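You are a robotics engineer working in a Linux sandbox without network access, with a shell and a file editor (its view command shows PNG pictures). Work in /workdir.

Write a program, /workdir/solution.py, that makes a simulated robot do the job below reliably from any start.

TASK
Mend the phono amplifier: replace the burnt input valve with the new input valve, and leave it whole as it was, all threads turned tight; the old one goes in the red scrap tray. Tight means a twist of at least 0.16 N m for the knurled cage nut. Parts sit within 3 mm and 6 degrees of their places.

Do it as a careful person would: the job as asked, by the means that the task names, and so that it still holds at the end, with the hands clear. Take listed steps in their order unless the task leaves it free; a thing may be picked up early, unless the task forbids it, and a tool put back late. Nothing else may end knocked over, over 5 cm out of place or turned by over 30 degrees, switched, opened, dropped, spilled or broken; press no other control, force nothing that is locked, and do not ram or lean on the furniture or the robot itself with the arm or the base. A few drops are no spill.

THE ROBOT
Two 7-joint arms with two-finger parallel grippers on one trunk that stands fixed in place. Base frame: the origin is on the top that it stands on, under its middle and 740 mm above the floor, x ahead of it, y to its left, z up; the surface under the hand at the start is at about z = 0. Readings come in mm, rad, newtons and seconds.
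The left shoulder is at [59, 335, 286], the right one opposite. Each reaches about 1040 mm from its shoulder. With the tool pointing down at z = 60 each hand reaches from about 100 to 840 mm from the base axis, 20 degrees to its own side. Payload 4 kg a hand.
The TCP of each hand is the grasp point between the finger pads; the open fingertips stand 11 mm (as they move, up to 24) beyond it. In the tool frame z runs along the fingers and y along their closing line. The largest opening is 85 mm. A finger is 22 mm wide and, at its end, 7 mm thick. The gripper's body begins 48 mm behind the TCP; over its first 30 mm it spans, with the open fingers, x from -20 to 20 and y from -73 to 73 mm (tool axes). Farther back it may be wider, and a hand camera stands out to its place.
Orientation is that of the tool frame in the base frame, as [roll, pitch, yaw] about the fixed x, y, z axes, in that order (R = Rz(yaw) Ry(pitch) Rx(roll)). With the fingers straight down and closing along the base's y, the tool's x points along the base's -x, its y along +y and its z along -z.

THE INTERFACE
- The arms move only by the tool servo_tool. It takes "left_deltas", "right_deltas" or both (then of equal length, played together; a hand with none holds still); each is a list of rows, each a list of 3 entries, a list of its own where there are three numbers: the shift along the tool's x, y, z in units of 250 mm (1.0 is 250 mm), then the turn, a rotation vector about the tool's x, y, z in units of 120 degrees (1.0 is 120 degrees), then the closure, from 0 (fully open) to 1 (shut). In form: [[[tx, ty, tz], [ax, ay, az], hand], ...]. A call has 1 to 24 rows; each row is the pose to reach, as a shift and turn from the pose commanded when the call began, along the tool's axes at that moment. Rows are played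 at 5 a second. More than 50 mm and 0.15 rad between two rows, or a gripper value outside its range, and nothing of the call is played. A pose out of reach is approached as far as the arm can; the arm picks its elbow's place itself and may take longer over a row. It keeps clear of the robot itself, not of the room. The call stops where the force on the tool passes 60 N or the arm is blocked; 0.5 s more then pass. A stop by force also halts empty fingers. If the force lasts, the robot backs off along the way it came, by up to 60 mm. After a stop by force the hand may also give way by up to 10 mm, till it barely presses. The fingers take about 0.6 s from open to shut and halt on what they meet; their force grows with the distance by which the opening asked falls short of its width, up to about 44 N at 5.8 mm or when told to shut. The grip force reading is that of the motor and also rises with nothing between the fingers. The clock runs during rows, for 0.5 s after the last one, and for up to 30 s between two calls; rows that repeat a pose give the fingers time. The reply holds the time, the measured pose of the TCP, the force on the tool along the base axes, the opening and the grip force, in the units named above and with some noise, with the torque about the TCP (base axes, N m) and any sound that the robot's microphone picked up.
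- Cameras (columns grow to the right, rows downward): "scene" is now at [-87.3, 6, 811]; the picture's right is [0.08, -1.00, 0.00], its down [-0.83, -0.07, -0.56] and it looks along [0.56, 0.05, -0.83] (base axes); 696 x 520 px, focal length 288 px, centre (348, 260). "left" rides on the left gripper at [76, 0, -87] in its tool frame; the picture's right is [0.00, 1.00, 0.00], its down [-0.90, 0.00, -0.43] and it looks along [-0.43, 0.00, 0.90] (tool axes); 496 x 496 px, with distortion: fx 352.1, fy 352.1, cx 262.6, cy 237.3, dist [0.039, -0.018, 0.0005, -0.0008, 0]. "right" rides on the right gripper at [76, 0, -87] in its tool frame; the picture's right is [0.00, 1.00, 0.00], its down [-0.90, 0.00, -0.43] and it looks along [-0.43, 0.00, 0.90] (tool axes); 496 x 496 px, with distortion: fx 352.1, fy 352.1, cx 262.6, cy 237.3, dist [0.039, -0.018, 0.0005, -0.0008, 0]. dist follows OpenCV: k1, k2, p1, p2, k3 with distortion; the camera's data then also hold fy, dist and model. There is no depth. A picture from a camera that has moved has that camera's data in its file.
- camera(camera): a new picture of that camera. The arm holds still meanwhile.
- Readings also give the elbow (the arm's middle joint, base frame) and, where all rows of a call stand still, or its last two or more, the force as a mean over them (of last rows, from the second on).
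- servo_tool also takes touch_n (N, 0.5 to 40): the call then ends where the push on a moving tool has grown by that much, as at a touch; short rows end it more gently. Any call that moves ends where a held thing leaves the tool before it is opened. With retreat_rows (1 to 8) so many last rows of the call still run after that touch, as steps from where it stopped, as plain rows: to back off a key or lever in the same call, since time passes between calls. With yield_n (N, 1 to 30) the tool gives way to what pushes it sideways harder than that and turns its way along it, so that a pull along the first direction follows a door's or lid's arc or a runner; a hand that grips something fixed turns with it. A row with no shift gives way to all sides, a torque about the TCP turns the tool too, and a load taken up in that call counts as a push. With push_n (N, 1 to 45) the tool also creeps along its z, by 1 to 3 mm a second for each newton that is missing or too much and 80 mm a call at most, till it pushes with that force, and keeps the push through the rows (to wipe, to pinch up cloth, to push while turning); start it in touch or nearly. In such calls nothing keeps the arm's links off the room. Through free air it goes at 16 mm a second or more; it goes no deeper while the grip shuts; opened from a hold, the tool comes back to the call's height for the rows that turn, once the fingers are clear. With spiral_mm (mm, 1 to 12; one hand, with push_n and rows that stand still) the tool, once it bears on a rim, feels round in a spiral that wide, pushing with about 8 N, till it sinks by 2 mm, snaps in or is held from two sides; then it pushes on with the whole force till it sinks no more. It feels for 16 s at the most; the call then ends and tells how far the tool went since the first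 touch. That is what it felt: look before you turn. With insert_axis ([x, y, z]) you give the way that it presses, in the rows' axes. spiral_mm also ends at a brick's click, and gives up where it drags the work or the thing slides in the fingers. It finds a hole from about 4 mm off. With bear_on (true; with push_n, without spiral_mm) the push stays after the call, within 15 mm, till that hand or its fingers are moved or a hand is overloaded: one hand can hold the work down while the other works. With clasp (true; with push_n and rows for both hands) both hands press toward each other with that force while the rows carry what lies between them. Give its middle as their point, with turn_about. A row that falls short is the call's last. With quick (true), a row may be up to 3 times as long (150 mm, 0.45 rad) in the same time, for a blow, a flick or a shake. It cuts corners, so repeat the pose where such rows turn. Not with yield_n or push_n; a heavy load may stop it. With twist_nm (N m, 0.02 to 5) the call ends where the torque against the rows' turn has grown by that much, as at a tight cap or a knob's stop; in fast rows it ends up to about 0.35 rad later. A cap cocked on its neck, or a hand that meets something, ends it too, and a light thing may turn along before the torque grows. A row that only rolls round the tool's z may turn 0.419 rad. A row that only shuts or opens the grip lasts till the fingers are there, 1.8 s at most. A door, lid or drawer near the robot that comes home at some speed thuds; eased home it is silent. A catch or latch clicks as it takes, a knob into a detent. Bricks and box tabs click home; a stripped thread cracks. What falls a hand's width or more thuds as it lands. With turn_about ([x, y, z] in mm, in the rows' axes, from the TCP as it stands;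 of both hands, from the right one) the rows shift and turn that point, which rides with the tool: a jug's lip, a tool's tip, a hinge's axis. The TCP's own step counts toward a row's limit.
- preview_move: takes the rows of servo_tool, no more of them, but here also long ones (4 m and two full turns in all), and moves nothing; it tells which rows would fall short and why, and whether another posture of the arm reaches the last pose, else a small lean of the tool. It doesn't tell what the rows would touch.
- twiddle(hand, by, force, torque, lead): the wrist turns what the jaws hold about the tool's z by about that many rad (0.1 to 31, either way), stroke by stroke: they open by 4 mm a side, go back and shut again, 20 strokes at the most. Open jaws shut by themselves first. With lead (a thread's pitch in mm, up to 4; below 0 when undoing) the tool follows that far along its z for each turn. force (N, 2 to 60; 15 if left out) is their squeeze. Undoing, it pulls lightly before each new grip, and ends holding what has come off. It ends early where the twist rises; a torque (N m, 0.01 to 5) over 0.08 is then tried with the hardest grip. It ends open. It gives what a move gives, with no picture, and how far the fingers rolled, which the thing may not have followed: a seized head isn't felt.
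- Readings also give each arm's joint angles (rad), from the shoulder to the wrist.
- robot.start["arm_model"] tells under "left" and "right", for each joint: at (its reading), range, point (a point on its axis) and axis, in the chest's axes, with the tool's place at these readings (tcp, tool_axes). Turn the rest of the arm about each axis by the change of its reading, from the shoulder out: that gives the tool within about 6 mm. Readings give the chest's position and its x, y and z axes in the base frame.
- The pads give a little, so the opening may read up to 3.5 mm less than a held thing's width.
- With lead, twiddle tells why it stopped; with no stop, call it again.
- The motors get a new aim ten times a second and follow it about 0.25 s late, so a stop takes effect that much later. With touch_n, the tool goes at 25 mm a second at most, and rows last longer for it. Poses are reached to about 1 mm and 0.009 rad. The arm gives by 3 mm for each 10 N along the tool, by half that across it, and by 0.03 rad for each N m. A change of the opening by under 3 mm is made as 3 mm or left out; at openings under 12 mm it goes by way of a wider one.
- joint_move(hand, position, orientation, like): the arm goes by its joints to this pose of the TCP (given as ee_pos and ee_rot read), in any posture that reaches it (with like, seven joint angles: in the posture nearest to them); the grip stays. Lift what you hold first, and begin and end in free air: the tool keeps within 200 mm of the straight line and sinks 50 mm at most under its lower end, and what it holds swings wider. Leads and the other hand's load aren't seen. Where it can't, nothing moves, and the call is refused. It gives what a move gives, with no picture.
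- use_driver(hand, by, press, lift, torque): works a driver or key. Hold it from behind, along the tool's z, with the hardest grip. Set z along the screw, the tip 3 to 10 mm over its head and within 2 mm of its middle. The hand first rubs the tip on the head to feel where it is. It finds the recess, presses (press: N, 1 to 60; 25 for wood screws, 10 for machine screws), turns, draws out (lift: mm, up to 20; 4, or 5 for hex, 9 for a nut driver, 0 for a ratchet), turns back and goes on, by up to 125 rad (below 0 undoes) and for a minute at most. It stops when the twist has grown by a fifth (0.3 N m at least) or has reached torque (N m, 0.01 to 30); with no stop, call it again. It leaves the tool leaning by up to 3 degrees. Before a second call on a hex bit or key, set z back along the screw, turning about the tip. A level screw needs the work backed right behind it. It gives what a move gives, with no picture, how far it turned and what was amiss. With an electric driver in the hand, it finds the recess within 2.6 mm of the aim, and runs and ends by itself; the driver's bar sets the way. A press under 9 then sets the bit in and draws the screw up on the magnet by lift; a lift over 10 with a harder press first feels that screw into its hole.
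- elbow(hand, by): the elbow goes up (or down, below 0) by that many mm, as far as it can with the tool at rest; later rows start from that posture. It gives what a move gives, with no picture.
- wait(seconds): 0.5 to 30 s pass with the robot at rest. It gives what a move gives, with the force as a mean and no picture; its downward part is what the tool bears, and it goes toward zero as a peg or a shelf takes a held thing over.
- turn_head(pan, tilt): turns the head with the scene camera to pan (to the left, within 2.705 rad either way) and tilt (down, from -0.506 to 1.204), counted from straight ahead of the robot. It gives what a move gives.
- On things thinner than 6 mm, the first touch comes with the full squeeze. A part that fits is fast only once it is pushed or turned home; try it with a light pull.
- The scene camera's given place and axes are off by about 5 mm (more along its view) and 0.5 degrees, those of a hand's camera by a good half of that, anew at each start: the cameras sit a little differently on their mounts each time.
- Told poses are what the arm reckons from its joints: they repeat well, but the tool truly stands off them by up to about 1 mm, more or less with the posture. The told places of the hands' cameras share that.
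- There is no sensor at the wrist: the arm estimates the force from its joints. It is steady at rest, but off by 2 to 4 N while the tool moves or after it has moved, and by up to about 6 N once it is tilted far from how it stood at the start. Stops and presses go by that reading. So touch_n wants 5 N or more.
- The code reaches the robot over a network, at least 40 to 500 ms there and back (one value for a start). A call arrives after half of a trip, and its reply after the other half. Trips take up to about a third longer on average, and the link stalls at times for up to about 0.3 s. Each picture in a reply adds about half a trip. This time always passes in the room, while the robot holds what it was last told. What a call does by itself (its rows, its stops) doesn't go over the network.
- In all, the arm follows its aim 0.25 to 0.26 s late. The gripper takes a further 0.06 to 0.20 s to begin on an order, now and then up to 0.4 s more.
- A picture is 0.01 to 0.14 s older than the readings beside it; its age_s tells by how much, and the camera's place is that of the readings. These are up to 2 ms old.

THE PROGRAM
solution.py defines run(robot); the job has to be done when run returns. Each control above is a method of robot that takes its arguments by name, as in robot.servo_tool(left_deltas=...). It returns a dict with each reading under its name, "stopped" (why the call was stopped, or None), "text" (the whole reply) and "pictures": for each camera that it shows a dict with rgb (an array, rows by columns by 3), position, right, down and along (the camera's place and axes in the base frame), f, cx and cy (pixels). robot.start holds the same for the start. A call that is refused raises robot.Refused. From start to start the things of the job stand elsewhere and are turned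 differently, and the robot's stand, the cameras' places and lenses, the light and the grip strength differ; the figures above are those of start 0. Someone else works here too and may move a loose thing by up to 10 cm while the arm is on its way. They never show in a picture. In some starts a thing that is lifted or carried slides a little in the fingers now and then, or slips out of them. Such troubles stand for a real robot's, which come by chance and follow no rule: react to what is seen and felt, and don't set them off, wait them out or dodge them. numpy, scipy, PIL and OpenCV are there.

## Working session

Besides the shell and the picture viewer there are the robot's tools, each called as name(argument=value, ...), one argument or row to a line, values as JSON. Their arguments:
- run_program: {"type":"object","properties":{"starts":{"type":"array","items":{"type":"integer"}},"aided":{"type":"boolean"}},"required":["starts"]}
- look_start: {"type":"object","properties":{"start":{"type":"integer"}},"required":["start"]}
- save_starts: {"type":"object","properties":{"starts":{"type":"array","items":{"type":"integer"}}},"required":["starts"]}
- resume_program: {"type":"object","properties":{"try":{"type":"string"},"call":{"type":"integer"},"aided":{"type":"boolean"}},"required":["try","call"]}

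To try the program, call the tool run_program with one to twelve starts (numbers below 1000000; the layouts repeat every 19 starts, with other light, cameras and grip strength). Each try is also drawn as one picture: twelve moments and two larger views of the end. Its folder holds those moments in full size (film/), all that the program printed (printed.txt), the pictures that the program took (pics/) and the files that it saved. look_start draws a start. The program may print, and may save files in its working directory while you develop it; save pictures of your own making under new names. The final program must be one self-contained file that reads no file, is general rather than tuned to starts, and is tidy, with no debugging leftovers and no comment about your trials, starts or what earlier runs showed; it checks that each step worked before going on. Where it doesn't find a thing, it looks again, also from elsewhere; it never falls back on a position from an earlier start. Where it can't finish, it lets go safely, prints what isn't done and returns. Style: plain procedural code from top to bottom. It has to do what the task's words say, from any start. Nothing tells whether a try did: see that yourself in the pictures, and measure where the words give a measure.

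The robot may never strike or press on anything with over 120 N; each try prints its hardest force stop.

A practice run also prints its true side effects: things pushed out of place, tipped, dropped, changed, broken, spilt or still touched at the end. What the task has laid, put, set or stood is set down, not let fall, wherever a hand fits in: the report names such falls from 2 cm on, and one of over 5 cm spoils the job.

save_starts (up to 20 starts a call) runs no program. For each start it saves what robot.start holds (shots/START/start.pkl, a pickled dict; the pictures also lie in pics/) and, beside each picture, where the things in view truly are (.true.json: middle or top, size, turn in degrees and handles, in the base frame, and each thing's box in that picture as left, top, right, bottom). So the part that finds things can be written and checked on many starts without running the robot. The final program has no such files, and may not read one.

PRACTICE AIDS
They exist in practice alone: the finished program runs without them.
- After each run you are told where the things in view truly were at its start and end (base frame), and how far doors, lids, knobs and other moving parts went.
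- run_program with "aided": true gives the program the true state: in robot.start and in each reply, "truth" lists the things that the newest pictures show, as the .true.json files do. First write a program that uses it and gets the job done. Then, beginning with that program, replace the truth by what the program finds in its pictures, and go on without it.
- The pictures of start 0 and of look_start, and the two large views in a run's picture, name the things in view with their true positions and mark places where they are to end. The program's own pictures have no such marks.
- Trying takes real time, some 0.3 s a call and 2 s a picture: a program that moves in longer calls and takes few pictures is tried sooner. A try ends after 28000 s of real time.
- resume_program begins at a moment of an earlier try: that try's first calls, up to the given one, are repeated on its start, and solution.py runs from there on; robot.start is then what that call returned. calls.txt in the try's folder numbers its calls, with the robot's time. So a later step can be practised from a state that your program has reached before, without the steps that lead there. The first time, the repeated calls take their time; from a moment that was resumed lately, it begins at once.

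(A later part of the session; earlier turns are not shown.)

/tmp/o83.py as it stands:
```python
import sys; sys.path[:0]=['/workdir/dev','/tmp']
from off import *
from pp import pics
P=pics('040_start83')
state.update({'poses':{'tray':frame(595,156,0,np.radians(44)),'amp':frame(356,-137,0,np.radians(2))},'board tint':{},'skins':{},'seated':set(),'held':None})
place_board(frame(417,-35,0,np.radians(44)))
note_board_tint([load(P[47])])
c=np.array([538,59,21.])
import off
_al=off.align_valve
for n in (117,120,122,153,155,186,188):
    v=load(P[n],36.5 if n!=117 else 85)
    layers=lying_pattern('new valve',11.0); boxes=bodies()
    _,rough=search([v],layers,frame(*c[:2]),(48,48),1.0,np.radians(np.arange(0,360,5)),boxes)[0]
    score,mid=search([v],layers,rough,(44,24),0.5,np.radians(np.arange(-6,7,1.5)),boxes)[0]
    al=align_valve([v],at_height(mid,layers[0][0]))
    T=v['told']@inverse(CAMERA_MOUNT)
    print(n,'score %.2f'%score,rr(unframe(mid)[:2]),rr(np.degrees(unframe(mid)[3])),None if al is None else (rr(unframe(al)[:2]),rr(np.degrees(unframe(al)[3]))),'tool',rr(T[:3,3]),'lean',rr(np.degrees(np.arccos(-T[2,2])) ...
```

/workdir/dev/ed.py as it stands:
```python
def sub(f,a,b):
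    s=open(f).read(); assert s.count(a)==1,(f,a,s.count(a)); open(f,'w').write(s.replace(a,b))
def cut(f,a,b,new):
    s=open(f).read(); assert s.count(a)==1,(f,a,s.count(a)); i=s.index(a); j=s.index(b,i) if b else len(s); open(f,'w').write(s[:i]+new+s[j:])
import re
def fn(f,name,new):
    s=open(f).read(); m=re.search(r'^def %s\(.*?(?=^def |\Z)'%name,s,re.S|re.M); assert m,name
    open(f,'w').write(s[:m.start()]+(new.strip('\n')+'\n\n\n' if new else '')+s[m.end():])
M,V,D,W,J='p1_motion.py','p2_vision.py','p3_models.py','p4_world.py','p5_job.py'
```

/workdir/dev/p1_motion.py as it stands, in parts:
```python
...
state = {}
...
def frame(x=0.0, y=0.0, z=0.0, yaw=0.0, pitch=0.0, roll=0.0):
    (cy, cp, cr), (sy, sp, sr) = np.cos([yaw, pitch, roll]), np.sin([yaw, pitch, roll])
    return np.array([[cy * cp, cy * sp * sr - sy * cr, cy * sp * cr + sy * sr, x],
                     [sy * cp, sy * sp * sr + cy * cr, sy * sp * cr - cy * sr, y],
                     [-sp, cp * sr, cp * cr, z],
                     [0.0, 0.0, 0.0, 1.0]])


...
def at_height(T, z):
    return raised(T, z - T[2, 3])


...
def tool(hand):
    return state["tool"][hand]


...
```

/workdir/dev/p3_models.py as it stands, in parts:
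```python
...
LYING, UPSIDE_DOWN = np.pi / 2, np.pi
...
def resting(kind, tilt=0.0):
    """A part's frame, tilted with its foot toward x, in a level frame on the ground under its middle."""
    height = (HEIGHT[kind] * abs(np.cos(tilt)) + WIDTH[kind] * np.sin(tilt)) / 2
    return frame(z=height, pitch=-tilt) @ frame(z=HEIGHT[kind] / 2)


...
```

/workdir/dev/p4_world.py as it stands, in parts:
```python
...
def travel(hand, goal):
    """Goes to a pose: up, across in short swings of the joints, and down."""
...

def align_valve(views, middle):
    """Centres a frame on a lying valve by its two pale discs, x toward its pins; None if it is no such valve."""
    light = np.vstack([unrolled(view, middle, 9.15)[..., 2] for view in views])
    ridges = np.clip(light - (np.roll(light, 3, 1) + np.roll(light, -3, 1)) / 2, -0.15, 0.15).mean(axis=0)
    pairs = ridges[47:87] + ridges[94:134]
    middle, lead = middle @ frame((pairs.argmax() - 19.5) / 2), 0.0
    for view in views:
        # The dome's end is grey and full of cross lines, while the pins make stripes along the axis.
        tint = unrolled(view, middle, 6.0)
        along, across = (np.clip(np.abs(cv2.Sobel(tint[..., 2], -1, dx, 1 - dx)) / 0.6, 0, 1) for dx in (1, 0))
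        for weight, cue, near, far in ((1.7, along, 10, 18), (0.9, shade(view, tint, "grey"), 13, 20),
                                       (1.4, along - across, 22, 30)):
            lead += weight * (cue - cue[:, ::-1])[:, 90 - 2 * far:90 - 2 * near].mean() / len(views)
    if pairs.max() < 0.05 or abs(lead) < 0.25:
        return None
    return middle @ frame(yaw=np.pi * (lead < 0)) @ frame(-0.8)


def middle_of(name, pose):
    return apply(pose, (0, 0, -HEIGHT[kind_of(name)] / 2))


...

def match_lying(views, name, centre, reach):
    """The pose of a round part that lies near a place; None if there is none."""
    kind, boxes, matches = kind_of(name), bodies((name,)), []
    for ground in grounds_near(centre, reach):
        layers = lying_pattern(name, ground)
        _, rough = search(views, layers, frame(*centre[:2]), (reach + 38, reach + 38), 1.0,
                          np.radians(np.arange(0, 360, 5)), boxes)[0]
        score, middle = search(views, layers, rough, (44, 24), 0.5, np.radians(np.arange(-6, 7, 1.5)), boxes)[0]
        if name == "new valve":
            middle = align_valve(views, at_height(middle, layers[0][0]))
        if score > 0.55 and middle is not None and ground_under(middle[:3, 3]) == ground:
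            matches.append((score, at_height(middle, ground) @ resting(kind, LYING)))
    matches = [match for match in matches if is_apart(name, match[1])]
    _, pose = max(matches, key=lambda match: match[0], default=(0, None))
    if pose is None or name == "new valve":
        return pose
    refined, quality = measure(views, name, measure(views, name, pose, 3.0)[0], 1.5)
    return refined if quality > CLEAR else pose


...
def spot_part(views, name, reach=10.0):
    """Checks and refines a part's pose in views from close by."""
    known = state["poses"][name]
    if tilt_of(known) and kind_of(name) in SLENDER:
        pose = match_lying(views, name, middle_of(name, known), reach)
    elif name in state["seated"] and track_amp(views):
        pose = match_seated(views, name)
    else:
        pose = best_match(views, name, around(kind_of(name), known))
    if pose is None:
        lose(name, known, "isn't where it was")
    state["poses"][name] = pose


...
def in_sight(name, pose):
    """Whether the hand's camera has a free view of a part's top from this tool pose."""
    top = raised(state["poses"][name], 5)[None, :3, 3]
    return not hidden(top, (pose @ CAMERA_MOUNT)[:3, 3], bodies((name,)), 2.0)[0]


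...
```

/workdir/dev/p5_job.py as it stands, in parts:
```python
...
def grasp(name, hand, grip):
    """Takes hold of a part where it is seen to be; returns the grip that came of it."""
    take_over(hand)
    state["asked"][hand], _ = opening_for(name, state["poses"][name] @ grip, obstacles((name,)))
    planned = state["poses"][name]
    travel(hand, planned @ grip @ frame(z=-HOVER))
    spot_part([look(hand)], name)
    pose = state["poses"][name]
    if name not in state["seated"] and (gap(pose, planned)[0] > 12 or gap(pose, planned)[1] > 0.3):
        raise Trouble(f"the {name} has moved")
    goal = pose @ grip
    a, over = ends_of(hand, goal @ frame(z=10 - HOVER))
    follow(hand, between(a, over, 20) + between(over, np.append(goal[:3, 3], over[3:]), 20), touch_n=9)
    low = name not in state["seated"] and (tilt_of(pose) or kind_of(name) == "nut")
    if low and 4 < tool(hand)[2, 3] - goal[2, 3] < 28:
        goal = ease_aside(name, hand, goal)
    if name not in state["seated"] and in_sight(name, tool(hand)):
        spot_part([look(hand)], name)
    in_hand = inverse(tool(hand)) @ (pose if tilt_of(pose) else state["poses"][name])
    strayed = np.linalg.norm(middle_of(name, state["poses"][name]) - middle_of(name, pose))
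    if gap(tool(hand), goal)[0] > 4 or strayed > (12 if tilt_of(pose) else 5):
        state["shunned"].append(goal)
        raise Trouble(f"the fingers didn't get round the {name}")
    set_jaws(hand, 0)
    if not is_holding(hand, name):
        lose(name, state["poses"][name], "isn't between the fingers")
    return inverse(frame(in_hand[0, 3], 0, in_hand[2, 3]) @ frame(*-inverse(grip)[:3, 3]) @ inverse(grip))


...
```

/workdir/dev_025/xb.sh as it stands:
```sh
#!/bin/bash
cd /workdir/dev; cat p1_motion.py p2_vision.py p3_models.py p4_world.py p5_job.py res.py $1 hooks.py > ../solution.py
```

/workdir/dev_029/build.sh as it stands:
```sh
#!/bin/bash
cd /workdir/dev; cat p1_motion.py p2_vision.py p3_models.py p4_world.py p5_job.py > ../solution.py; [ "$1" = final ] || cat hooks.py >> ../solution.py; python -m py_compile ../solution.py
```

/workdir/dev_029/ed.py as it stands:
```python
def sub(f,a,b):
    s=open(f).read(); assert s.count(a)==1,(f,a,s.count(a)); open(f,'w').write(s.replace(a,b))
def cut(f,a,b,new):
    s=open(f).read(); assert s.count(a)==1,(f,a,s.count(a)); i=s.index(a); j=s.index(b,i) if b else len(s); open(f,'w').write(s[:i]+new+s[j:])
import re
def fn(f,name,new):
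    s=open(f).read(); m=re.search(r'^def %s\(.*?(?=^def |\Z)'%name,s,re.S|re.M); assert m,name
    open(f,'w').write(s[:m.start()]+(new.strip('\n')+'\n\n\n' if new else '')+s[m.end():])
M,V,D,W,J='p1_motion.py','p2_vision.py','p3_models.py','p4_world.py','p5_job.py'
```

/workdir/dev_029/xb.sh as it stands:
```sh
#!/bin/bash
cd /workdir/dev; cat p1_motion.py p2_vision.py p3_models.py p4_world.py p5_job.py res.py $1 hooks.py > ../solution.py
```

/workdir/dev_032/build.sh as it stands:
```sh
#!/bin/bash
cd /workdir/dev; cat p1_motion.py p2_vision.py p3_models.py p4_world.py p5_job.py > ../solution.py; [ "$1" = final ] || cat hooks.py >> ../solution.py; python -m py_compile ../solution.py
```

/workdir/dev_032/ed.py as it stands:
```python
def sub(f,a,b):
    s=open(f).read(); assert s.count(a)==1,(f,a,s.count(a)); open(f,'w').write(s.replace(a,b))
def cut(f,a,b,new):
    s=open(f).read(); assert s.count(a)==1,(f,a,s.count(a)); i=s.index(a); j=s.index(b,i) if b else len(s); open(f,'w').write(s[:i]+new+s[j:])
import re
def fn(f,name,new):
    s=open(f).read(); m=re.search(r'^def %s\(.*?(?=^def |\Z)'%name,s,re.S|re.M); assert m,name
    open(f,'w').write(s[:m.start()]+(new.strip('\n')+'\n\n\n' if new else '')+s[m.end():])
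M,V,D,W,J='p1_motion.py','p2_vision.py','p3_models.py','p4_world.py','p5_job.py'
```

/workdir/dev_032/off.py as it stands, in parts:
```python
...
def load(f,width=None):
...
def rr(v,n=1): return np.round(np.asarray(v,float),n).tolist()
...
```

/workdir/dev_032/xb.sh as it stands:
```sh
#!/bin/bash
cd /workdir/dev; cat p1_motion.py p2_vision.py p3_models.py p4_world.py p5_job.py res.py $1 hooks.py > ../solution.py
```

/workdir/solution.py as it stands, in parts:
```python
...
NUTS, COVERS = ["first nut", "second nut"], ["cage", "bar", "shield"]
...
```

```bash
cd /workdir/dev; cat >> /tmp/o83.py <<'EOF'
import inspect
src=open('/workdir/dev/p4_world.py').read()
a=src.index('def align_valve'); b=src.index('def middle_of')
exec(src[a:b].replace("    if pairs.max() < 0.05","    off.dbg=(round(float(pairs.max()),3),round(float(lead),2))\n    if pairs.max() < 0.05"),off.__dict__|{'off':off},d:={})
off.__dict__['off']=off; exec(src[a:b].replace("    if pairs.max() < 0.05","    off.dbg=(round(float(pairs.max()),3),round(float(lead),2))\n    if pairs.max() < 0.05"),off.__dict__)
for n in (120,122,155):
  for m in ((0,0,0),(2,0,0),(-2,0,0),(0,2,0),(0,-2,0),(0,0,3),(0,0,-3)):
    state['mount']['left']=frame(*m)
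    v=load(P[n],36.5); r=off.match_lying([v],'new valve',c,10)
    print(n,m,off.dbg,None if r is None else rr(middle_of('new valve',r)))
EOF
python /tmp/o83.py | tail -21
```

```text
120 (0, 0, 0) (0.276, 0.81) [535.5, 60.1, 21.3]
120 (2, 0, 0) (0.273, 0.84) [537.5, 59.1, 21.3]
120 (-2, 0, 0) (0.274, 0.8) [533.9, 60.9, 21.3]
120 (0, 2, 0) (0.28, 0.84) [534.5, 58.1, 21.3]
120 (0, -2, 0) (0.271, 0.82) [536.9, 61.9, 21.3]
120 (0, 0, 3) (0.268, 0.72) [535.5, 60.0, 21.3]
120 (0, 0, -3) (0.281, 0.81) [535.5, 60.1, 21.3]
122 (0, 0, 0) (0.183, 0.35) [534.9, 58.0, 21.3]
122 (2, 0, 0) (0.186, 0.35) [536.4, 57.2, 21.3]
122 (-2, 0, 0) (0.187, 0.34) [532.9, 59.0, 21.3]
122 (0, 2, 0) (0.162, 0.34) [533.7, 55.6, 21.3]
122 (0, -2, 0) (0.187, 0.36) [536.1, 60.4, 21.3]
122 (0, 0, 3) (0.21, 0.29) [535.2, 58.7, 21.3]
122 (0, 0, -3) (0.133, 0.49) [534.9, 58.2, 21.3]
155 (0, 0, 0) (0.142, 0.31) [535.0, 58.0, 21.3]
155 (2, 0, 0) (0.119, 0.35) [537.0, 57.0, 21.3]
155 (-2, 0, 0) (0.117, 0.35) [533.5, 58.8, 21.3]
155 (0, 2, 0) (0.124, 0.34) [533.8, 55.6, 21.3]
155 (0, -2, 0) (0.173, 0.27) [536.0, 60.0, 21.3]
155 (0, 0, 3) (0.196, 0.23) None
155 (0, 0, -3) (0.127, 0.43) [534.9, 57.8, 21.3]
```

```bash
cd /workdir/dev; cat > /tmp/e.py <<'EOF'
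from ed import *
sub(W, '''def align_valve(views, middle):
    """Centres a frame on a lying valve by its two pale discs, x toward its pins; None if it is no such valve."""
''', '''def align_valve(views, middle, pins):
    """Centres a frame on a lying valve by its two pale discs, x toward its pins; None if it is no such valve.

    pins is the way that they were last seen to point, or zeros."""
''')
sub(W, "middle @ frame((pairs.argmax() - 19.5) / 2), 0.0\n", "middle @ frame((pairs.argmax() - 19.5) / 2), 0.25 * pins @ middle[:3, 0]\n")
sub(W, "def match_lying(views, name, centre, reach):", "def match_lying(views, name, centre, reach, pins=np.zeros(3)):")
sub(W, "align_valve(views, at_height(middle, layers[0][0]))", "align_valve(views, at_height(middle, layers[0][0]), pins)")
sub(W, "match_lying(views, name, middle_of(name, known), reach)", "match_lying(views, name, middle_of(name, known), reach, -known[:3, 2])")
sub(J, '''    planned = state["poses"][name]
    travel(''', '''    planned = state["poses"][name]
    if state["attempt"] > 1:
        state["shunned"].append(planned @ grip)
    travel(''')
sub(J, '''    if name not in state["seated"] and in_sight(name, tool(hand)):
''', '''    if name not in state["seated"] and in_sight(name, tool(hand)) and state["attempt"] % 3 != 2:
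''')
EOF
PYTHONPATH=. python /tmp/e.py; ./build.sh final; cat > /tmp/o83b.py <<'EOF'
exec(open('/tmp/o83.py').read().split('import off')[0])
state['mount']['left']=frame(0,0,3)
known=frame(536,60,11,np.radians(63))@resting('valve',LYING)
print(rr(-known[:3,2],2))
for n in (120,122,155):
  for s in (0,1,-1):
    r=match_lying([load(P[n],36.5)],'new valve',c,10,-s*known[:3,2])
    print(n,s,None if r is None else (rr(middle_of('new valve',r)),rr(-r[:3,2],2)))
EOF
python /tmp/o83b.py
```

```text
[0.45, 0.89, -0.0]
120 0 ([535.5, 60.0, 21.3], [0.45, 0.89, -0.0])
120 1 ([535.5, 60.0, 21.3], [0.45, 0.89, -0.0])
120 -1 ([535.5, 60.0, 21.3], [0.45, 0.89, -0.0])
122 0 ([535.2, 58.7, 21.3], [0.42, 0.91, -0.0])
122 1 ([535.2, 58.7, 21.3], [0.42, 0.91, -0.0])
122 -1 None
155 0 None
155 1 ([535.3, 58.7, 21.3], [0.45, 0.89, -0.0])
155 -1 None
```

run_program(
  starts=[83,93,94,95,96,97,98,99,100,101,102,103],
)

```text
start 83: the program ran to its end; ended at 646 s after 328 calls; force stops 0; side effects: ph cage on the floor; picture: runs/041_start83/film.png
truly, at the start (base frame, mm): phono amplifier chassis middle [356.0, -115.0, 74.0], turned 2.0 degrees; valve retainer bar middle [356.0, -137.0, 119.0], turned 2.0 degrees; valve cage middle [356.0, -137.0, 93.0], turned 2.0 degrees; output valve middle [356.0, -137.0, 87.0], turned 2.0 degrees; output valve middle [406.0, -136.0, 87.0], turned 2.0 degrees; new input valve middle [502.0, 4.0, 21.0], turned -23.0 degrees; valve shield middle [306.0, -138.0, 85.0], turned 2.0 degrees; knurled cage nut middle [268.0, -140.0, 134.0], turned 2.0 degrees; knurled cage nut middle [444.0, -135.0, 134.0], turned 2.0 degrees; red scrap tray top [595.0, 156.0, 15.0], turned 44.0 degrees; phono amplifier leaflet middle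 [306.0, 270.0, 133.0], turned 43.0 degrees; beige work board middle [417.0, -35.0, 10.0], turned 44.0 degrees
truly, at the end (base frame, mm): phono amplifier chassis middle [356.0, -116.0, 74.0], turned 1.0 degrees; valve retainer bar middle [356.0, -138.0, 119.0], turned 1.0 degrees; valve cage middle [824.0, -144.0, -705.0], turned 46.0 degrees; output valve middle [357.0, -138.0, 87.0], turned 1.0 degrees; new input valve middle [300.0, 29.0, 37.0], turned -84.0 degrees; valve shield middle [307.0, -139.0, 85.0], turned 1.0 degrees; knurled cage nut middle [488.0, 94.0, 17.0], turned -61.0 degrees; knurled cage nut middle [589.0, -41.0, 17.0], turned -153.0 degrees; red scrap tray top [594.0, 157.0, 15.0], turned 43.0 degrees; postal scale middle [113.0, 792.0, 139.0], turned 135.0 degrees; cd mailer middle [14.0, 580.0, 138.0], turned 135.0 degrees
Trying again: there is no room for the cage
Trying again: there is no room for the cage
Trying again: there is no room for the cage
Trying again: there is no room for the cage
Trying again: there is no room for the cage
Trying again: there is no room for the cage
Trying again: there is no room for the cage
Trying again: there is no room for the cage
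there is no room for the cage
there is no room for the cage
Not done: put aside the cage, put aside the bar, put aside the shield, clear away the first nut, clear away the second nut, scrap the burnt valve, fit the new valve, fit the shield, fit the bar, fit the cage, fit the second nut, fit the first nut

start 93: the program ran to its end; ended at 1309 s after 567 calls; force stops 0; side effects: none; picture: runs/041_start93/film.png
truly, at the start (base frame, mm): phono amplifier chassis middle [461.0, -64.0, 74.0], turned 55.0 degrees; valve retainer bar middle [479.0, -76.0, 119.0], turned 55.0 degrees; valve cage middle [479.0, -76.0, 93.0], turned 55.0 degrees; output valve middle [479.0, -76.0, 87.0], turned 55.0 degrees; output valve middle [507.0, -35.0, 87.0], turned 55.0 degrees; new input valve middle [629.0, 89.0, 21.0], turned 89.0 degrees; valve shield middle [451.0, -117.0, 85.0], turned 55.0 degrees; knurled cage nut middle [429.0, -148.0, 134.0], turned 55.0 degrees; knurled cage nut middle [529.0, -4.0, 134.0], turned 55.0 degrees; red scrap tray top [596.0, 172.0, 15.0], turned 47.0 degrees; phono amplifier leaflet middle [229.0, 243.0, 133.0], turned 42.0 degrees; beige work board middle [429.0, -27.0, 10.0], turned 47.0 degrees; scrap tray middle [596.0, 172.0, 25.0], turned 47.0 degrees
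truly, at the end (base frame, mm): phono amplifier chassis middle [461.0, -64.0, 74.0], turned 56.0 degrees; valve retainer bar middle [479.0, -77.0, 119.0], turned 55.0 degrees; valve cage middle [479.0, -77.0, 93.0], turned 55.0 degrees; output valve middle [479.0, -76.0, 87.0], turned 56.0 degrees; output valve middle [507.0, -35.0, 87.0], turned 56.0 degrees; new input valve middle [451.0, -117.0, 81.0], turned 133.0 degrees; valve shield middle [451.0, -117.0, 85.0], turned 55.0 degrees; knurled cage nut middle [429.0, -149.0, 134.0], turned 10.0 degrees; knurled cage nut middle [529.0, -4.0, 134.0], turned 53.0 degrees; burnt input valve middle [603.0, 180.0, 25.0], turned 137.0 degrees; red scrap tray top [596.0, 172.0, 15.0], turned 47.0 degrees; postal scale middle [113.0, 792.0, 139.0], turned 135.0 degrees; cd mailer middle [14.0, 580.0, 138.0], turned 135.0 degrees
Trying again: the first nut has left the fingers
The job is done.

start 94: the program ran to its end; ended at 1115 s after 454 calls; force stops 0; side effects: none; picture: runs/041_start94/film.png
truly, at the start (base frame, mm): phono amplifier chassis middle [287.0, -113.0, 74.0], turned 65.0 degrees; valve retainer bar middle [306.0, -123.0, 119.0], turned 65.0 degrees; valve cage middle [306.0, -123.0, 93.0], turned 65.0 degrees; output valve middle [307.0, -123.0, 87.0], turned 65.0 degrees; output valve middle [328.0, -77.0, 87.0], turned 65.0 degrees; new input valve middle [477.0, 14.0, 21.0], turned -59.0 degrees; valve shield middle [285.0, -168.0, 85.0], turned 65.0 degrees; knurled cage nut middle [269.0, -202.0, 134.0], turned 65.0 degrees; knurled cage nut middle [344.0, -43.0, 134.0], turned 65.0 degrees; burnt input valve middle [285.0, -168.0, 81.0], turned 65.0 degrees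; red scrap tray top [610.0, 174.0, 15.0], turned 44.0 degrees; beige work board middle [434.0, -18.0, 10.0], turned 44.0 degrees; phono amplifier leaflet middle [214.0, 204.0, 133.0], turned 35.0 degrees; scrap tray middle [610.0, 174.0, 25.0], turned 44.0 degrees
truly, at the end (base frame, mm): phono amplifier chassis middle [287.0, -113.0, 74.0], turned 65.0 degrees; valve retainer bar middle [307.0, -122.0, 119.0], turned 65.0 degrees; valve cage middle [307.0, -122.0, 93.0], turned 64.0 degrees; output valve middle [307.0, -123.0, 87.0], turned 65.0 degrees; output valve middle [328.0, -77.0, 87.0], turned 65.0 degrees; valve shield middle [285.0, -168.0, 85.0], turned 59.0 degrees; knurled cage nut middle [269.0, -202.0, 134.0], turned 104.0 degrees; knurled cage nut middle [344.0, -43.0, 134.0], turned 1.0 degrees; burnt input valve middle [615.0, 179.0, 25.0], turned -31.0 degrees; red scrap tray top [611.0, 174.0, 15.0], turned 44.0 degrees; postal scale middle [113.0, 792.0, 139.0], turned 135.0 degrees; cd mailer middle [14.0, 580.0, 138.0], turned 135.0 degrees
Trying again: the bar isn't where it was
The job is done.

start 95: the program ran to its end; ended at 1081 s after 465 calls; force stops 0; side effects: none; picture: runs/041_start95/film.png
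truly, at the start (base frame, mm): phono amplifier chassis middle [448.0, -60.0, 74.0], turned 63.0 degrees; valve retainer bar middle [468.0, -70.0, 119.0], turned 63.0 degrees; valve cage middle [468.0, -70.0, 93.0], turned 63.0 degrees; output valve middle [468.0, -70.0, 87.0], turned 63.0 degrees; output valve middle [491.0, -26.0, 87.0], turned 63.0 degrees; new input valve middle [574.0, 61.0, 21.0], turned 63.0 degrees; valve shield middle [445.0, -115.0, 85.0], turned 63.0 degrees; knurled cage nut middle [427.0, -148.0, 134.0], turned 63.0 degrees; knurled cage nut middle [508.0, 8.0, 134.0], turned 63.0 degrees; burnt input valve middle [445.0, -115.0, 81.0], turned 63.0 degrees; red scrap tray top [606.0, 166.0, 15.0], turned 44.0 degrees; phono amplifier leaflet middle [296.0, 240.0, 133.0], turned 44.0 degrees; scrap tray middle [606.0, 166.0, 25.0], turned 44.0 degrees; beige work board middle [429.0, -25.0, 10.0], turned 44.0 degrees
truly, at the end (base frame, mm): phono amplifier chassis middle [448.0, -60.0, 74.0], turned 62.0 degrees; valve retainer bar middle [467.0, -70.0, 119.0], turned 63.0 degrees; valve cage middle [468.0, -70.0, 93.0], turned 62.0 degrees; output valve middle [467.0, -70.0, 87.0], turned 62.0 degrees; output valve middle [490.0, -26.0, 87.0], turned 62.0 degrees; new input valve middle [444.0, -115.0, 81.0], turned -85.0 degrees; valve shield middle [444.0, -115.0, 85.0], turned 62.0 degrees; knurled cage nut middle [427.0, -148.0, 134.0], turned 2.0 degrees; knurled cage nut middle [508.0, 8.0, 134.0], turned 14.0 degrees; burnt input valve middle [607.0, 166.0, 25.0], turned 133.0 degrees; red scrap tray top [606.0, 167.0, 15.0], turned 44.0 degrees; postal scale middle [113.0, 792.0, 139.0], turned 135.0 degrees; cd mailer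 middle [14.0, 580.0, 138.0], turned 135.0 degrees
Trying again: the bar isn't where it was
The job is done.

start 96: the program ran to its end; ended at 1289 s after 512 calls; force stops 0; side effects: none; picture: runs/041_start96/film.png
truly, at the start (base frame, mm): phono amplifier chassis middle [460.0, -13.0, 74.0], turned 52.0 degrees; valve retainer bar middle [478.0, -27.0, 119.0], turned 52.0 degrees; valve cage middle [478.0, -27.0, 93.0], turned 52.0 degrees; output valve middle [477.0, -27.0, 87.0], turned 52.0 degrees; output valve middle [508.0, 12.0, 87.0], turned 52.0 degrees; new input valve middle [305.0, -73.0, 21.0], turned -163.0 degrees; valve shield middle [447.0, -66.0, 85.0], turned 52.0 degrees; knurled cage nut middle [423.0, -96.0, 134.0], turned 52.0 degrees; knurled cage nut middle [532.0, 42.0, 134.0], turned 52.0 degrees; burnt input valve middle [447.0, -66.0, 81.0], turned 52.0 degrees; red scrap tray top [599.0, 173.0, 15.0], turned 44.0 degrees; phono amplifier leaflet middle [273.0, 266.0, 133.0], turned 51.0 degrees; beige work board middle [422.0, -18.0, 10.0], turned 44.0 degrees; scrap tray middle [599.0, 173.0, 25.0], turned 44.0 degrees
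truly, at the end (base frame, mm): phono amplifier chassis middle [460.0, -14.0, 74.0], turned 52.0 degrees; valve retainer bar middle [477.0, -28.0, 119.0], turned 52.0 degrees; valve cage middle [477.0, -27.0, 93.0], turned 52.0 degrees; output valve middle [478.0, -27.0, 87.0], turned 52.0 degrees; output valve middle [509.0, 12.0, 87.0], turned 52.0 degrees; valve shield middle [447.0, -66.0, 85.0], turned 50.0 degrees; knurled cage nut middle [423.0, -96.0, 134.0], turned -57.0 degrees; knurled cage nut middle [532.0, 42.0, 134.0], turned -29.0 degrees; burnt input valve middle [599.0, 175.0, 25.0], turned 162.0 degrees; red scrap tray top [599.0, 173.0, 15.0], turned 44.0 degrees; postal scale middle [113.0, 792.0, 139.0], turned 135.0 degrees; cd mailer middle [14.0, 580.0, 138.0], turned 135.0 degrees
Trying again: the cage didn't come down on its place
Trying again: there is no room for the bar
The job is done.

start 97: the program ran to its end; ended at 1201 s after 464 calls; force stops 0; side effects: none; picture: runs/041_start97/film.png
truly, at the start (base frame, mm): phono amplifier chassis middle [301.0, -133.0, 74.0], turned 8.0 degrees; valve retainer bar middle [304.0, -155.0, 119.0], turned 8.0 degrees; valve cage middle [304.0, -155.0, 93.0], turned 8.0 degrees; output valve middle [304.0, -155.0, 87.0], turned 8.0 degrees; output valve middle [354.0, -148.0, 87.0], turned 8.0 degrees; new input valve middle [501.0, -75.0, 21.0], turned 173.0 degrees; knurled cage nut middle [217.0, -168.0, 134.0], turned 8.0 degrees; knurled cage nut middle [391.0, -142.0, 134.0], turned 8.0 degrees; red scrap tray top [611.0, 173.0, 15.0], turned 46.0 degrees; beige work board middle [440.0, -23.0, 10.0], turned 46.0 degrees; scrap tray middle [611.0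, 173.0, 25.0], turned 46.0 degrees; phono amplifier leaflet middle [200.0, 203.0, 133.0], turned 48.0 degrees
truly, at the end (base frame, mm): phono amplifier chassis middle [301.0, -133.0, 74.0], turned 8.0 degrees; valve retainer bar middle [304.0, -156.0, 119.0], turned 8.0 degrees; valve cage middle [305.0, -155.0, 93.0], turned 8.0 degrees; output valve middle [354.0, -148.0, 87.0], turned 8.0 degrees; valve shield middle [255.0, -162.0, 85.0], turned 8.0 degrees; knurled cage nut middle [217.0, -168.0, 134.0], turned -24.0 degrees; knurled cage nut middle [391.0, -142.0, 134.0], turned -59.0 degrees; burnt input valve middle [624.0, 175.0, 25.0], turned -25.0 degrees; red scrap tray top [611.0, 173.0, 15.0], turned 46.0 degrees; postal scale middle [113.0, 792.0, 139.0], turned 135.0 degrees; cd mailer middle [14.0, 580.0, 138.0], turned 135.0 degrees; postal scale on button middle [146.0, 882.0, 153.0], slid to -0.0 (shut 0.0, open 3.0)
truly, parts that move: postal scale on button slides from 0 (shut) to 3 (open) mm: -0 at the start, -0 to -0 on the way, -0 at the end
Trying again: the new valve sits too high
The job is done.

start 98: the program ran to its end; ended at 1065 s after 424 calls; force stops 0; side effects: none; picture: runs/041_start98/film.png
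truly, at the start (base frame, mm): phono amplifier chassis middle [526.0, 36.0, 74.0], turned 89.0 degrees; valve retainer bar middle [548.0, 35.0, 119.0], turned 89.0 degrees; valve cage middle [548.0, 35.0, 93.0], turned 89.0 degrees; output valve middle [548.0, 35.0, 87.0], turned 89.0 degrees; output valve middle [549.0, 85.0, 87.0], turned 89.0 degrees; new input valve middle [570.0, 198.0, 21.0], turned -60.0 degrees; valve shield middle [547.0, -15.0, 85.0], turned 89.0 degrees; knurled cage nut middle [546.0, -53.0, 134.0], turned 89.0 degrees; knurled cage nut middle [549.0, 123.0, 134.0], turned 89.0 degrees; red scrap tray top [515.0, 346.0, 15.0], turned 90.0 degrees; phono amplifier leaflet middle [219.0, -6.0, 133.0], turned 88.0 degrees
truly, at the end (base frame, mm): phono amplifier chassis middle [526.0, 36.0, 74.0], turned 89.0 degrees; valve retainer bar middle [547.0, 35.0, 119.0], turned 89.0 degrees; valve cage middle [548.0, 35.0, 93.0], turned 89.0 degrees; output valve middle [548.0, 35.0, 87.0], turned 89.0 degrees; output valve middle [549.0, 85.0, 87.0], turned 89.0 degrees; valve shield middle [547.0, -15.0, 85.0], turned 87.0 degrees; knurled cage nut middle [546.0, -53.0, 134.0], turned -6.0 degrees; knurled cage nut middle [549.0, 123.0, 134.0], turned -3.0 degrees; burnt input valve middle [515.0, 344.0, 25.0], turned -32.0 degrees; red scrap tray top [515.0, 346.0, 15.0], turned 90.0 degrees; synth lead middle [279.0, 625.0, 3.0]; synth lead middle [279.0, 543.0, 3.0]; synth lead plug middle [387.0, 564.0, 7.0], turned 90.0 degrees; synth lead plug middle [387.0, 646.0, 7.0], turned 90.0 degrees; band t-shirt middle [252.0, -407.0, 39.0], its own corners (two of the hem, then the upper outer ends) [[189.0, -433.0, 1.0], [240.0, -386.0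, 1.0], [351.0, -423.0, 1.0], [272.0, -448.0, 1.0]], the middle of its top edge [270.0, -427.0, 73.0], 15% lying open; synth lead plug middle [433.0, 608.0, 7.0], turned 90.0 degrees
The job is done.

start 99: the program ran to its end; ended at 1042 s after 426 calls; force stops 0; side effects: none; picture: runs/041_start99/film.png
truly, at the start (base frame, mm): phono amplifier chassis middle [458.0, -110.0, 74.0], turned 165.0 degrees; valve retainer bar middle [464.0, -89.0, 119.0], turned 165.0 degrees; valve cage middle [464.0, -89.0, 93.0], turned 165.0 degrees; output valve middle [464.0, -89.0, 87.0], turned 165.0 degrees; output valve middle [416.0, -77.0, 87.0], turned 165.0 degrees; new input valve middle [544.0, 15.0, 21.0], turned 42.0 degrees; valve shield middle [512.0, -102.0, 85.0], turned 165.0 degrees; knurled cage nut middle [549.0, -111.0, 134.0], turned 165.0 degrees; knurled cage nut middle [379.0, -67.0, 134.0], turned 165.0 degrees; red scrap tray top [220.0, 158.0, 15.0], turned 134.0 degrees; phono amplifier leaflet middle [185.0, -208.0, 133.0], turned 130.0 degrees; beige work board middle [413.0, -17.0, 10.0], turned 134.0 degrees; scrap tray middle [220.0, 158.0, 25.0], turned 134.0 degrees
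truly, at the end (base frame, mm): phono amplifier chassis middle [458.0, -111.0, 74.0], turned 166.0 degrees; valve retainer bar middle [464.0, -89.0, 119.0], turned 166.0 degrees; valve cage middle [464.0, -89.0, 93.0], turned 165.0 degrees; new input valve middle [512.0, -102.0, 81.0], turned -148.0 degrees; knurled cage nut middle [549.0, -111.0, 134.0], turned 88.0 degrees; knurled cage nut middle [379.0, -67.0, 134.0], turned 6.0 degrees; burnt input valve middle [222.0, 161.0, 25.0], turned 62.0 degrees; red scrap tray top [220.0, 158.0, 15.0], turned 135.0 degrees; band t-shirt middle [537.0, -534.0, 39.0], its own corners (two of the hem, then the upper outer ends) [[511.0, -597.0, 1.0], [513.0, -528.0, 1.0], [618.0, -475.0, 1.0], [580.0, -549.0, 1.0]], the middle of its top edge [564.0, -535.0, 73.0], 15% lying open
The job is done.

start 100: the program ran to its end; ended at 1096 s after 436 calls; force stops 0; side effects: none; picture: runs/041_start100/film.png
truly, at the start (base frame, mm): phono amplifier chassis middle [305.0, -158.0, 74.0], turned 37.0 degrees; valve retainer bar middle [318.0, -176.0, 119.0], turned 37.0 degrees; valve cage middle [318.0, -176.0, 93.0], turned 37.0 degrees; output valve middle [318.0, -176.0, 87.0], turned 37.0 degrees; output valve middle [358.0, -145.0, 87.0], turned 37.0 degrees; new input valve middle [428.0, 42.0, 21.0], turned 120.0 degrees; valve shield middle [278.0, -206.0, 85.0], turned 37.0 degrees; knurled cage nut middle [248.0, -229.0, 134.0], turned 37.0 degrees; knurled cage nut middle [388.0, -122.0, 134.0], turned 37.0 degrees; red scrap tray top [590.0, 164.0, 15.0], turned 44.0 degrees; beige work board middle [414.0, -28.0, 10.0], turned 44.0 degrees; scrap tray middle [590.0, 164.0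, 25.0], turned 44.0 degrees; phono amplifier leaflet middle [236.0, 253.0, 133.0], turned 45.0 degrees
truly, at the end (base frame, mm): phono amplifier chassis middle [305.0, -158.0, 74.0], turned 38.0 degrees; valve retainer bar middle [319.0, -175.0, 119.0], turned 38.0 degrees; valve cage middle [318.0, -176.0, 93.0], turned 38.0 degrees; output valve middle [318.0, -175.0, 87.0], turned 38.0 degrees; output valve middle [358.0, -145.0, 87.0], turned 38.0 degrees; valve shield middle [278.0, -206.0, 85.0], turned 35.0 degrees; knurled cage nut middle [248.0, -229.0, 134.0], turned -63.0 degrees; knurled cage nut middle [388.0, -122.0, 134.0], turned -54.0 degrees; burnt input valve middle [577.0, 153.0, 25.0], turned 160.0 degrees; red scrap tray top [590.0, 164.0, 15.0], turned 44.0 degrees; postal scale middle [113.0, 792.0, 139.0], turned 135.0 degrees; cd mailer middle [14.0, 580.0, 138.0], turned 135.0 degrees
The job is done.

start 101: the program ran to its end; ended at 1056 s after 433 calls; force stops 0; side effects: none; picture: runs/041_start101/film.png
truly, at the start (base frame, mm): phono amplifier chassis middle [451.0, -46.0, 74.0], turned 45.0 degrees; valve retainer bar middle [466.0, -61.0, 119.0], turned 45.0 degrees; valve cage middle [466.0, -61.0, 93.0], turned 45.0 degrees; output valve middle [466.0, -61.0, 87.0], turned 45.0 degrees; output valve middle [502.0, -26.0, 87.0], turned 45.0 degrees; new input valve middle [660.0, 135.0, 21.0], turned 64.0 degrees; valve shield middle [431.0, -96.0, 85.0], turned 45.0 degrees; knurled cage nut middle [403.0, -123.0, 134.0], turned 45.0 degrees; knurled cage nut middle [529.0, 0.0, 134.0], turned 45.0 degrees; burnt input valve middle [431.0, -96.0, 81.0], turned 45.0 degrees; red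 scrap tray top [600.0, 191.0, 15.0], turned 45.0 degrees; phono amplifier leaflet middle [228.0, 215.0, 133.0], turned 45.0 degrees; scrap tray middle [600.0, 191.0, 25.0], turned 45.0 degrees; beige work board middle [428.0, -5.0, 10.0], turned 45.0 degrees; synth lead plug middle [678.0, 349.0, 7.0], turned 45.0 degrees
truly, at the end (base frame, mm): phono amplifier chassis middle [450.0, -46.0, 74.0], turned 44.0 degrees; valve cage middle [465.0, -61.0, 93.0], turned 44.0 degrees; new input valve middle [429.0, -96.0, 81.0], turned -174.0 degrees; valve shield middle [429.0, -96.0, 85.0], turned 43.0 degrees; knurled cage nut middle [402.0, -123.0, 134.0], turned 55.0 degrees; knurled cage nut middle [528.0, 0.0, 134.0], turned 9.0 degrees; burnt input valve middle [602.0, 195.0, 25.0], turned 136.0 degrees; red scrap tray top [600.0, 191.0, 15.0], turned 45.0 degrees; postal scale middle [113.0, 792.0, 139.0], turned 135.0 degrees; cd mailer middle [14.0, 580.0, 138.0], turned 135.0 degrees
The job is done.

start 102: the program ran to its end; ended at 1298 s after 466 calls; force stops 0; side effects: none; picture: runs/041_start102/film.png
truly, at the start (base frame, mm): phono amplifier chassis middle [356.0, -115.0, 74.0], turned 2.0 degrees; valve retainer bar middle [356.0, -137.0, 119.0], turned 2.0 degrees; valve cage middle [356.0, -137.0, 93.0], turned 2.0 degrees; output valve middle [356.0, -137.0, 87.0], turned 2.0 degrees; output valve middle [406.0, -136.0, 87.0], turned 2.0 degrees; new input valve middle [502.0, 4.0, 21.0], turned -23.0 degrees; valve shield middle [306.0, -138.0, 85.0], turned 2.0 degrees; knurled cage nut middle [268.0, -140.0, 134.0], turned 2.0 degrees; knurled cage nut middle [444.0, -135.0, 134.0], turned 2.0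 degrees; burnt input valve middle [306.0, -138.0, 81.0], turned 2.0 degrees; red scrap tray top [595.0, 156.0, 15.0], turned 44.0 degrees; phono amplifier leaflet middle [306.0, 270.0, 133.0], turned 43.0 degrees; beige work board middle [417.0, -35.0, 10.0], turned 44.0 degrees; scrap tray middle [595.0, 156.0, 25.0], turned 44.0 degrees
truly, at the end (base frame, mm): phono amplifier chassis middle [356.0, -115.0, 74.0], turned 2.0 degrees; valve retainer bar middle [356.0, -137.0, 119.0], turned 2.0 degrees; valve cage middle [357.0, -137.0, 93.0], turned 1.0 degrees; output valve middle [356.0, -137.0, 87.0], turned 2.0 degrees; new input valve middle [306.0, -138.0, 81.0], turned -72.0 degrees; valve shield middle [306.0, -138.0, 85.0], turned -10.0 degrees; knurled cage nut middle [268.0, -139.0, 134.0], turned 125.0 degrees; knurled cage nut middle [444.0, -135.0, 134.0], turned -83.0 degrees; burnt input valve middle [599.0, 160.0, 25.0], turned 134.0 degrees; red scrap tray top [595.0, 156.0, 15.0], turned 44.0 degrees; postal scale middle [113.0, 792.0, 139.0], turned 135.0 degrees; cd mailer middle [14.0, 580.0, 138.0], turned 135.0 degrees
Trying again: the cage isn't where it was
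The job is done.

start 103: the program ran to its end; ended at 1085 s after 431 calls; force stops 0; side effects: none; picture: runs/041_start103/film.png
truly, at the start (base frame, mm): phono amplifier chassis middle [294.0, -135.0, 74.0], turned 69.0 degrees; valve retainer bar middle [315.0, -143.0, 119.0], turned 69.0 degrees; valve cage middle [315.0, -143.0, 93.0], turned 69.0 degrees; output valve middle [315.0, -143.0, 87.0], turned 69.0 degrees; output valve middle [333.0, -96.0, 87.0], turned 69.0 degrees; new input valve middle [656.0, 142.0, 21.0], turned 137.0 degrees; valve shield middle [297.0, -189.0, 85.0], turned 69.0 degrees; knurled cage nut middle [283.0, -225.0, 134.0], turned 69.0 degrees; knurled cage nut middle [346.0, -61.0, 134.0], turned 69.0 degrees; burnt input valve middle [297.0, -189.0, 81.0], turned 69.0 degrees; red scrap tray top [602.0, 186.0, 15.0], turned 46.0 degrees; scrap tray middle [602.0, 186.0, 25.0], turned 46.0 degrees; beige work board middle [433.0, -12.0, 10.0], turned 46.0 degrees; phono amplifier leaflet middle [236.0, 219.0, 133.0], turned 48.0 degrees; synth lead plug middle [678.0, 349.0, 7.0], turned 45.0 degrees
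truly, at the end (base frame, mm): phono amplifier chassis middle [294.0, -135.0, 74.0], turned 69.0 degrees; valve retainer bar middle [314.0, -143.0, 119.0], turned 69.0 degrees; valve cage middle [315.0, -143.0, 93.0], turned 69.0 degrees; output valve middle [314.0, -143.0, 87.0], turned 69.0 degrees; output valve middle [332.0, -96.0, 87.0], turned 69.0 degrees; valve shield middle [296.0, -189.0, 85.0], turned 67.0 degrees; knurled cage nut middle [283.0, -225.0, 134.0], turned -13.0 degrees; knurled cage nut middle [346.0, -60.0, 134.0], turned 11.0 degrees; burnt input valve middle [602.0, 192.0, 25.0], turned 152.0 degrees; red scrap tray top [601.0, 186.0, 15.0], turned 46.0 degrees; postal scale middle [113.0, 792.0, 139.0], turned 135.0 degrees; cd mailer middle [14.0, 580.0, 138.0], turned 135.0 degrees
The job is done.
```

```bash
cd /workdir/dev; cp ../solution.py /workdir/final_041.py; cat plan.py; cat > /tmp/x.py <<'EOF'


class Done(Exception): pass
_scrap0 = scrap
def scrap(name): raise Done()
_rec0 = recover
def recover(name):
    if state["attempt"] > 2 and name in COVERS: raise Done()
    _rec0(name)
EOF
./xb.sh /tmp/x.py; ls -la --time-style=full-iso ../runs/041_start*/printed.txt | awk '{print $7}' | sort | sed -n '1p;$p'
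```

```text
import off; from off import *
import time
G=vars(off)
def truth(s):
    out={}
    for c in ['scene','left','right']:
        for t in json.load(open(f'../shots/{s}/pics/000_{c}.true.json'))['things']:
            if 'size' in t: out[t['name']]=(np.array(t.get('centre',t.get('top'))),np.radians(t['yaw']))
    if 'new input valve' not in out:
        t=TS(s,'new input valve'); out['new input valve']=(np.array(t['centre']),np.radians(t['yaw']))
    return out
def setup(s,valve=None):
    t=truth(s); state.clear()
    state.update({"reading": {}, "tool": {}, "skins": {}, "hands": [], "hand": "left", "held": None,"asked": {h: 85 for h in HANDS}, "poses": {}, "spots": {}, "shunned": [], "lost": {},"seated": set(SEATS) - {"new valve"}})
    c,y=t['beige work board']; place_board(frame(*c[:2],0,y)); c,y=t['red scrap tray']; state['poses']['tray']=frame(*c[:2],0,y)
    c,y=t['phono amplifier chassis']; place_amp(frame(*c[:2],0,y)@frame(0,-22.5))
    for i,u in enumerate((-230,-170,170,230)):
        P=state['board']@frame(u,-105)
        if clearance(skin(placed(P,SHAPES['block'])),bodies())>0: state['poses'][f'{i} block']=P
    d={h: gap(frame(*SHOULDER[h]), state["poses"]["tray"])[0] for h in HANDS}
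    for h in sorted(HANDS, key=lambda h: -abs(d[h] - 520)):
        if viewpoint(h,apply(state['poses']['amp'],(0,15,110)),290) is not None: state['hands'].append(h); state['hand']=h
    x,y=np.meshgrid(np.arange(-180,181)*2.,np.arange(-80,81)*2.); pts=apply(state['board'],np.column_stack([x.ravel(),y.ravel(),np.full(x.size,15.)]))
    bare=~hidden(pts,pts.mean(0)+[0,0,3000],bodies(),3).reshape(x.shape)
    state['bare']=bare
    c,y=valve or t['new input valve']; state['poses']['new valve']=frame(*c[:2],ground_under(c),y+np.pi/2)@resting('valve',LYING)
OUT=[]
def pick(name,choice):
    if choice is None: raise Trouble('no hand '+name)
    h,g=choice; P=state['poses'][name]
    OUT.append('%s:%s%.1f/%.0f'%(name[:3],h[0].upper(),reach_merit(h,P@g),opening_for(name,P@g,obstacles((name,)))[1])+('~%.0f'%np.degrees(np.arccos(-(P@g)[2,2])) if tilt_of(P) else ''))
    state['hand']=h; state['held']={'name':name,'grip':g}; state['seated'].discard(name); state['poses'].pop(name); state['spots'].pop(name,None)
def set_down(pose,leeway=0):
    OUT[-1]+='>%.1f'%reach_merit(state['hand'],pose@state['held']['grip'])+('L' if tilt_of(pose) else ''); state['poses'][state['held']['name']]=pose; state['held']=None
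def refit(name):
    stand_up(name); pick_from_above(name, lambda hand, grip: max(seatings(name, hand, grip))[0])
    OUT[-1]+='=%.1f'%max(seatings(name,state['hand'],state['held']['grip']))[0]; state['held']=None; state['seated'].add(name); state['poses'][name]=seat(name)
G.update(look=lambda *a:None,view_of=lambda *a:None,pick=pick,set_down=set_down,spot_part=lambda *a:None)
def whole(s,valve=None,only=False):
    setup(s,valve); OUT.clear(); t=time.time(); covers = ["first nut", "second nut", "cage", "bar", "shield"]
    try:
        stand_up('new valve')
        if not only:
            for n in covers: remove(n)
            scrap('burnt valve')
            for n in ['new valve']+covers[::-1]: refit(n)
    except Trouble as e: OUT.append('!!!!! '+str(e))
    print(s,len(state['hands']),' '.join(OUT),'%.0fs'%(time.time()-t),flush=True)
if __name__=='__main__':
    for s in map(int,sys.argv[1:]): whole(s)
06:59:49.614638477
07:16:51.963533585
```

run_program(
  starts=[83,96],
  aided=true,
)

```text
start 83: the program ran to its end; ended at 588 s after 252 calls; force stops 0; side effects: none; picture: runs/042_start83/film.png
truly, at the start (base frame, mm): phono amplifier chassis middle [356.0, -115.0, 74.0], turned 2.0 degrees; valve retainer bar middle [356.0, -137.0, 119.0], turned 2.0 degrees; valve cage middle [356.0, -137.0, 93.0], turned 2.0 degrees; output valve middle [356.0, -137.0, 87.0], turned 2.0 degrees; output valve middle [406.0, -136.0, 87.0], turned 2.0 degrees; new input valve middle [502.0, 4.0, 21.0], turned -23.0 degrees; valve shield middle [306.0, -138.0, 85.0], turned 2.0 degrees; knurled cage nut middle [268.0, -140.0, 134.0], turned 2.0 degrees; knurled cage nut middle [444.0, -135.0, 134.0], turned 2.0 degrees; red scrap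 tray top [595.0, 156.0, 15.0], turned 44.0 degrees; phono amplifier leaflet middle [306.0, 270.0, 133.0], turned 43.0 degrees; beige work board middle [417.0, -35.0, 10.0], turned 44.0 degrees
truly, at the end (base frame, mm): phono amplifier chassis middle [356.0, -116.0, 74.0], turned 1.0 degrees; valve retainer bar middle [454.0, 158.0, 17.0], turned 44.0 degrees; valve cage middle [439.0, 28.0, 46.0], turned -1.0 degrees; output valve middle [357.0, -138.0, 87.0], turned 1.0 degrees; output valve middle [407.0, -137.0, 87.0], turned 1.0 degrees; new input valve middle [301.0, 29.0, 37.0], turned -89.0 degrees; valve shield middle [508.0, -99.0, 43.0], turned 74.0 degrees; knurled cage nut middle [488.0, 94.0, 17.0], turned -61.0 degrees; knurled cage nut middle [554.0, -36.0, 17.0], turned -64.0 degrees; burnt input valve middle [307.0, -139.0, 81.0], turned 1.0 degrees; red scrap tray top [595.0, 156.0, 15.0], turned 44.0 degrees; beige work board middle [417.0, -35.0, 10.0], turned 44.0 degrees; scrap tray middle [595.0, 156.0, 25.0], turned 44.0 degrees; postal scale middle [113.0, 792.0, 139.0], turned 135.0 degrees; cd mailer middle [14.0, 580.0, 138.0], turned 135.0 degrees; phono amplifier leaflet middle [306.0, 270.0, 133.0], turned 43.0 degrees
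EXC Done()

start 96: the program ran to its end; ended at 700 s after 283 calls; force stops 0; side effects: none; picture: runs/042_start96/film.png
truly, at the start (base frame, mm): phono amplifier chassis middle [460.0, -13.0, 74.0], turned 52.0 degrees; valve retainer bar middle [478.0, -27.0, 119.0], turned 52.0 degrees; valve cage middle [478.0, -27.0, 93.0], turned 52.0 degrees; output valve middle [477.0, -27.0, 87.0], turned 52.0 degrees; output valve middle [508.0, 12.0, 87.0], turned 52.0 degrees; new input valve middle [305.0, -73.0, 21.0], turned -163.0 degrees; valve shield middle [447.0, -66.0, 85.0], turned 52.0 degrees; knurled cage nut middle [423.0, -96.0, 134.0], turned 52.0 degrees; knurled cage nut middle [532.0, 42.0, 134.0], turned 52.0 degrees; burnt input valve middle [447.0, -66.0, 81.0], turned 52.0 degrees; red scrap tray top [599.0, 173.0, 15.0], turned 44.0 degrees; phono amplifier leaflet middle [273.0, 266.0, 133.0], turned 51.0 degrees; beige work board middle [422.0, -18.0, 10.0], turned 44.0 degrees; scrap tray middle [599.0, 173.0, 25.0], turned 44.0 degrees
truly, at the end (base frame, mm): phono amplifier chassis middle [460.0, -14.0, 74.0], turned 51.0 degrees; valve retainer bar middle [517.0, 228.0, 17.0], turned -121.0 degrees; valve cage middle [264.0, -114.0, 46.0], turned 89.0 degrees; output valve middle [477.0, -27.0, 87.0], turned 51.0 degrees; output valve middle [508.0, 12.0, 87.0], turned 51.0 degrees; new input valve middle [431.0, 147.0, 37.0], turned -60.0 degrees; valve shield middle [373.0, -143.0, 43.0], turned 74.0 degrees; knurled cage nut middle [315.0, 34.0, 17.0], turned -123.0 degrees; knurled cage nut middle [672.0, 125.0, 17.0], turned -64.0 degrees; burnt input valve middle [446.0, -67.0, 81.0], turned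 51.0 degrees; red scrap tray top [599.0, 173.0, 15.0], turned 44.0 degrees; beige work board middle [422.0, -18.0, 10.0], turned 44.0 degrees; scrap tray middle [599.0, 173.0, 25.0], turned 44.0 degrees; phono amplifier leaflet middle [273.0, 266.0, 133.0], turned 51.0 degrees
EXC Done()
```

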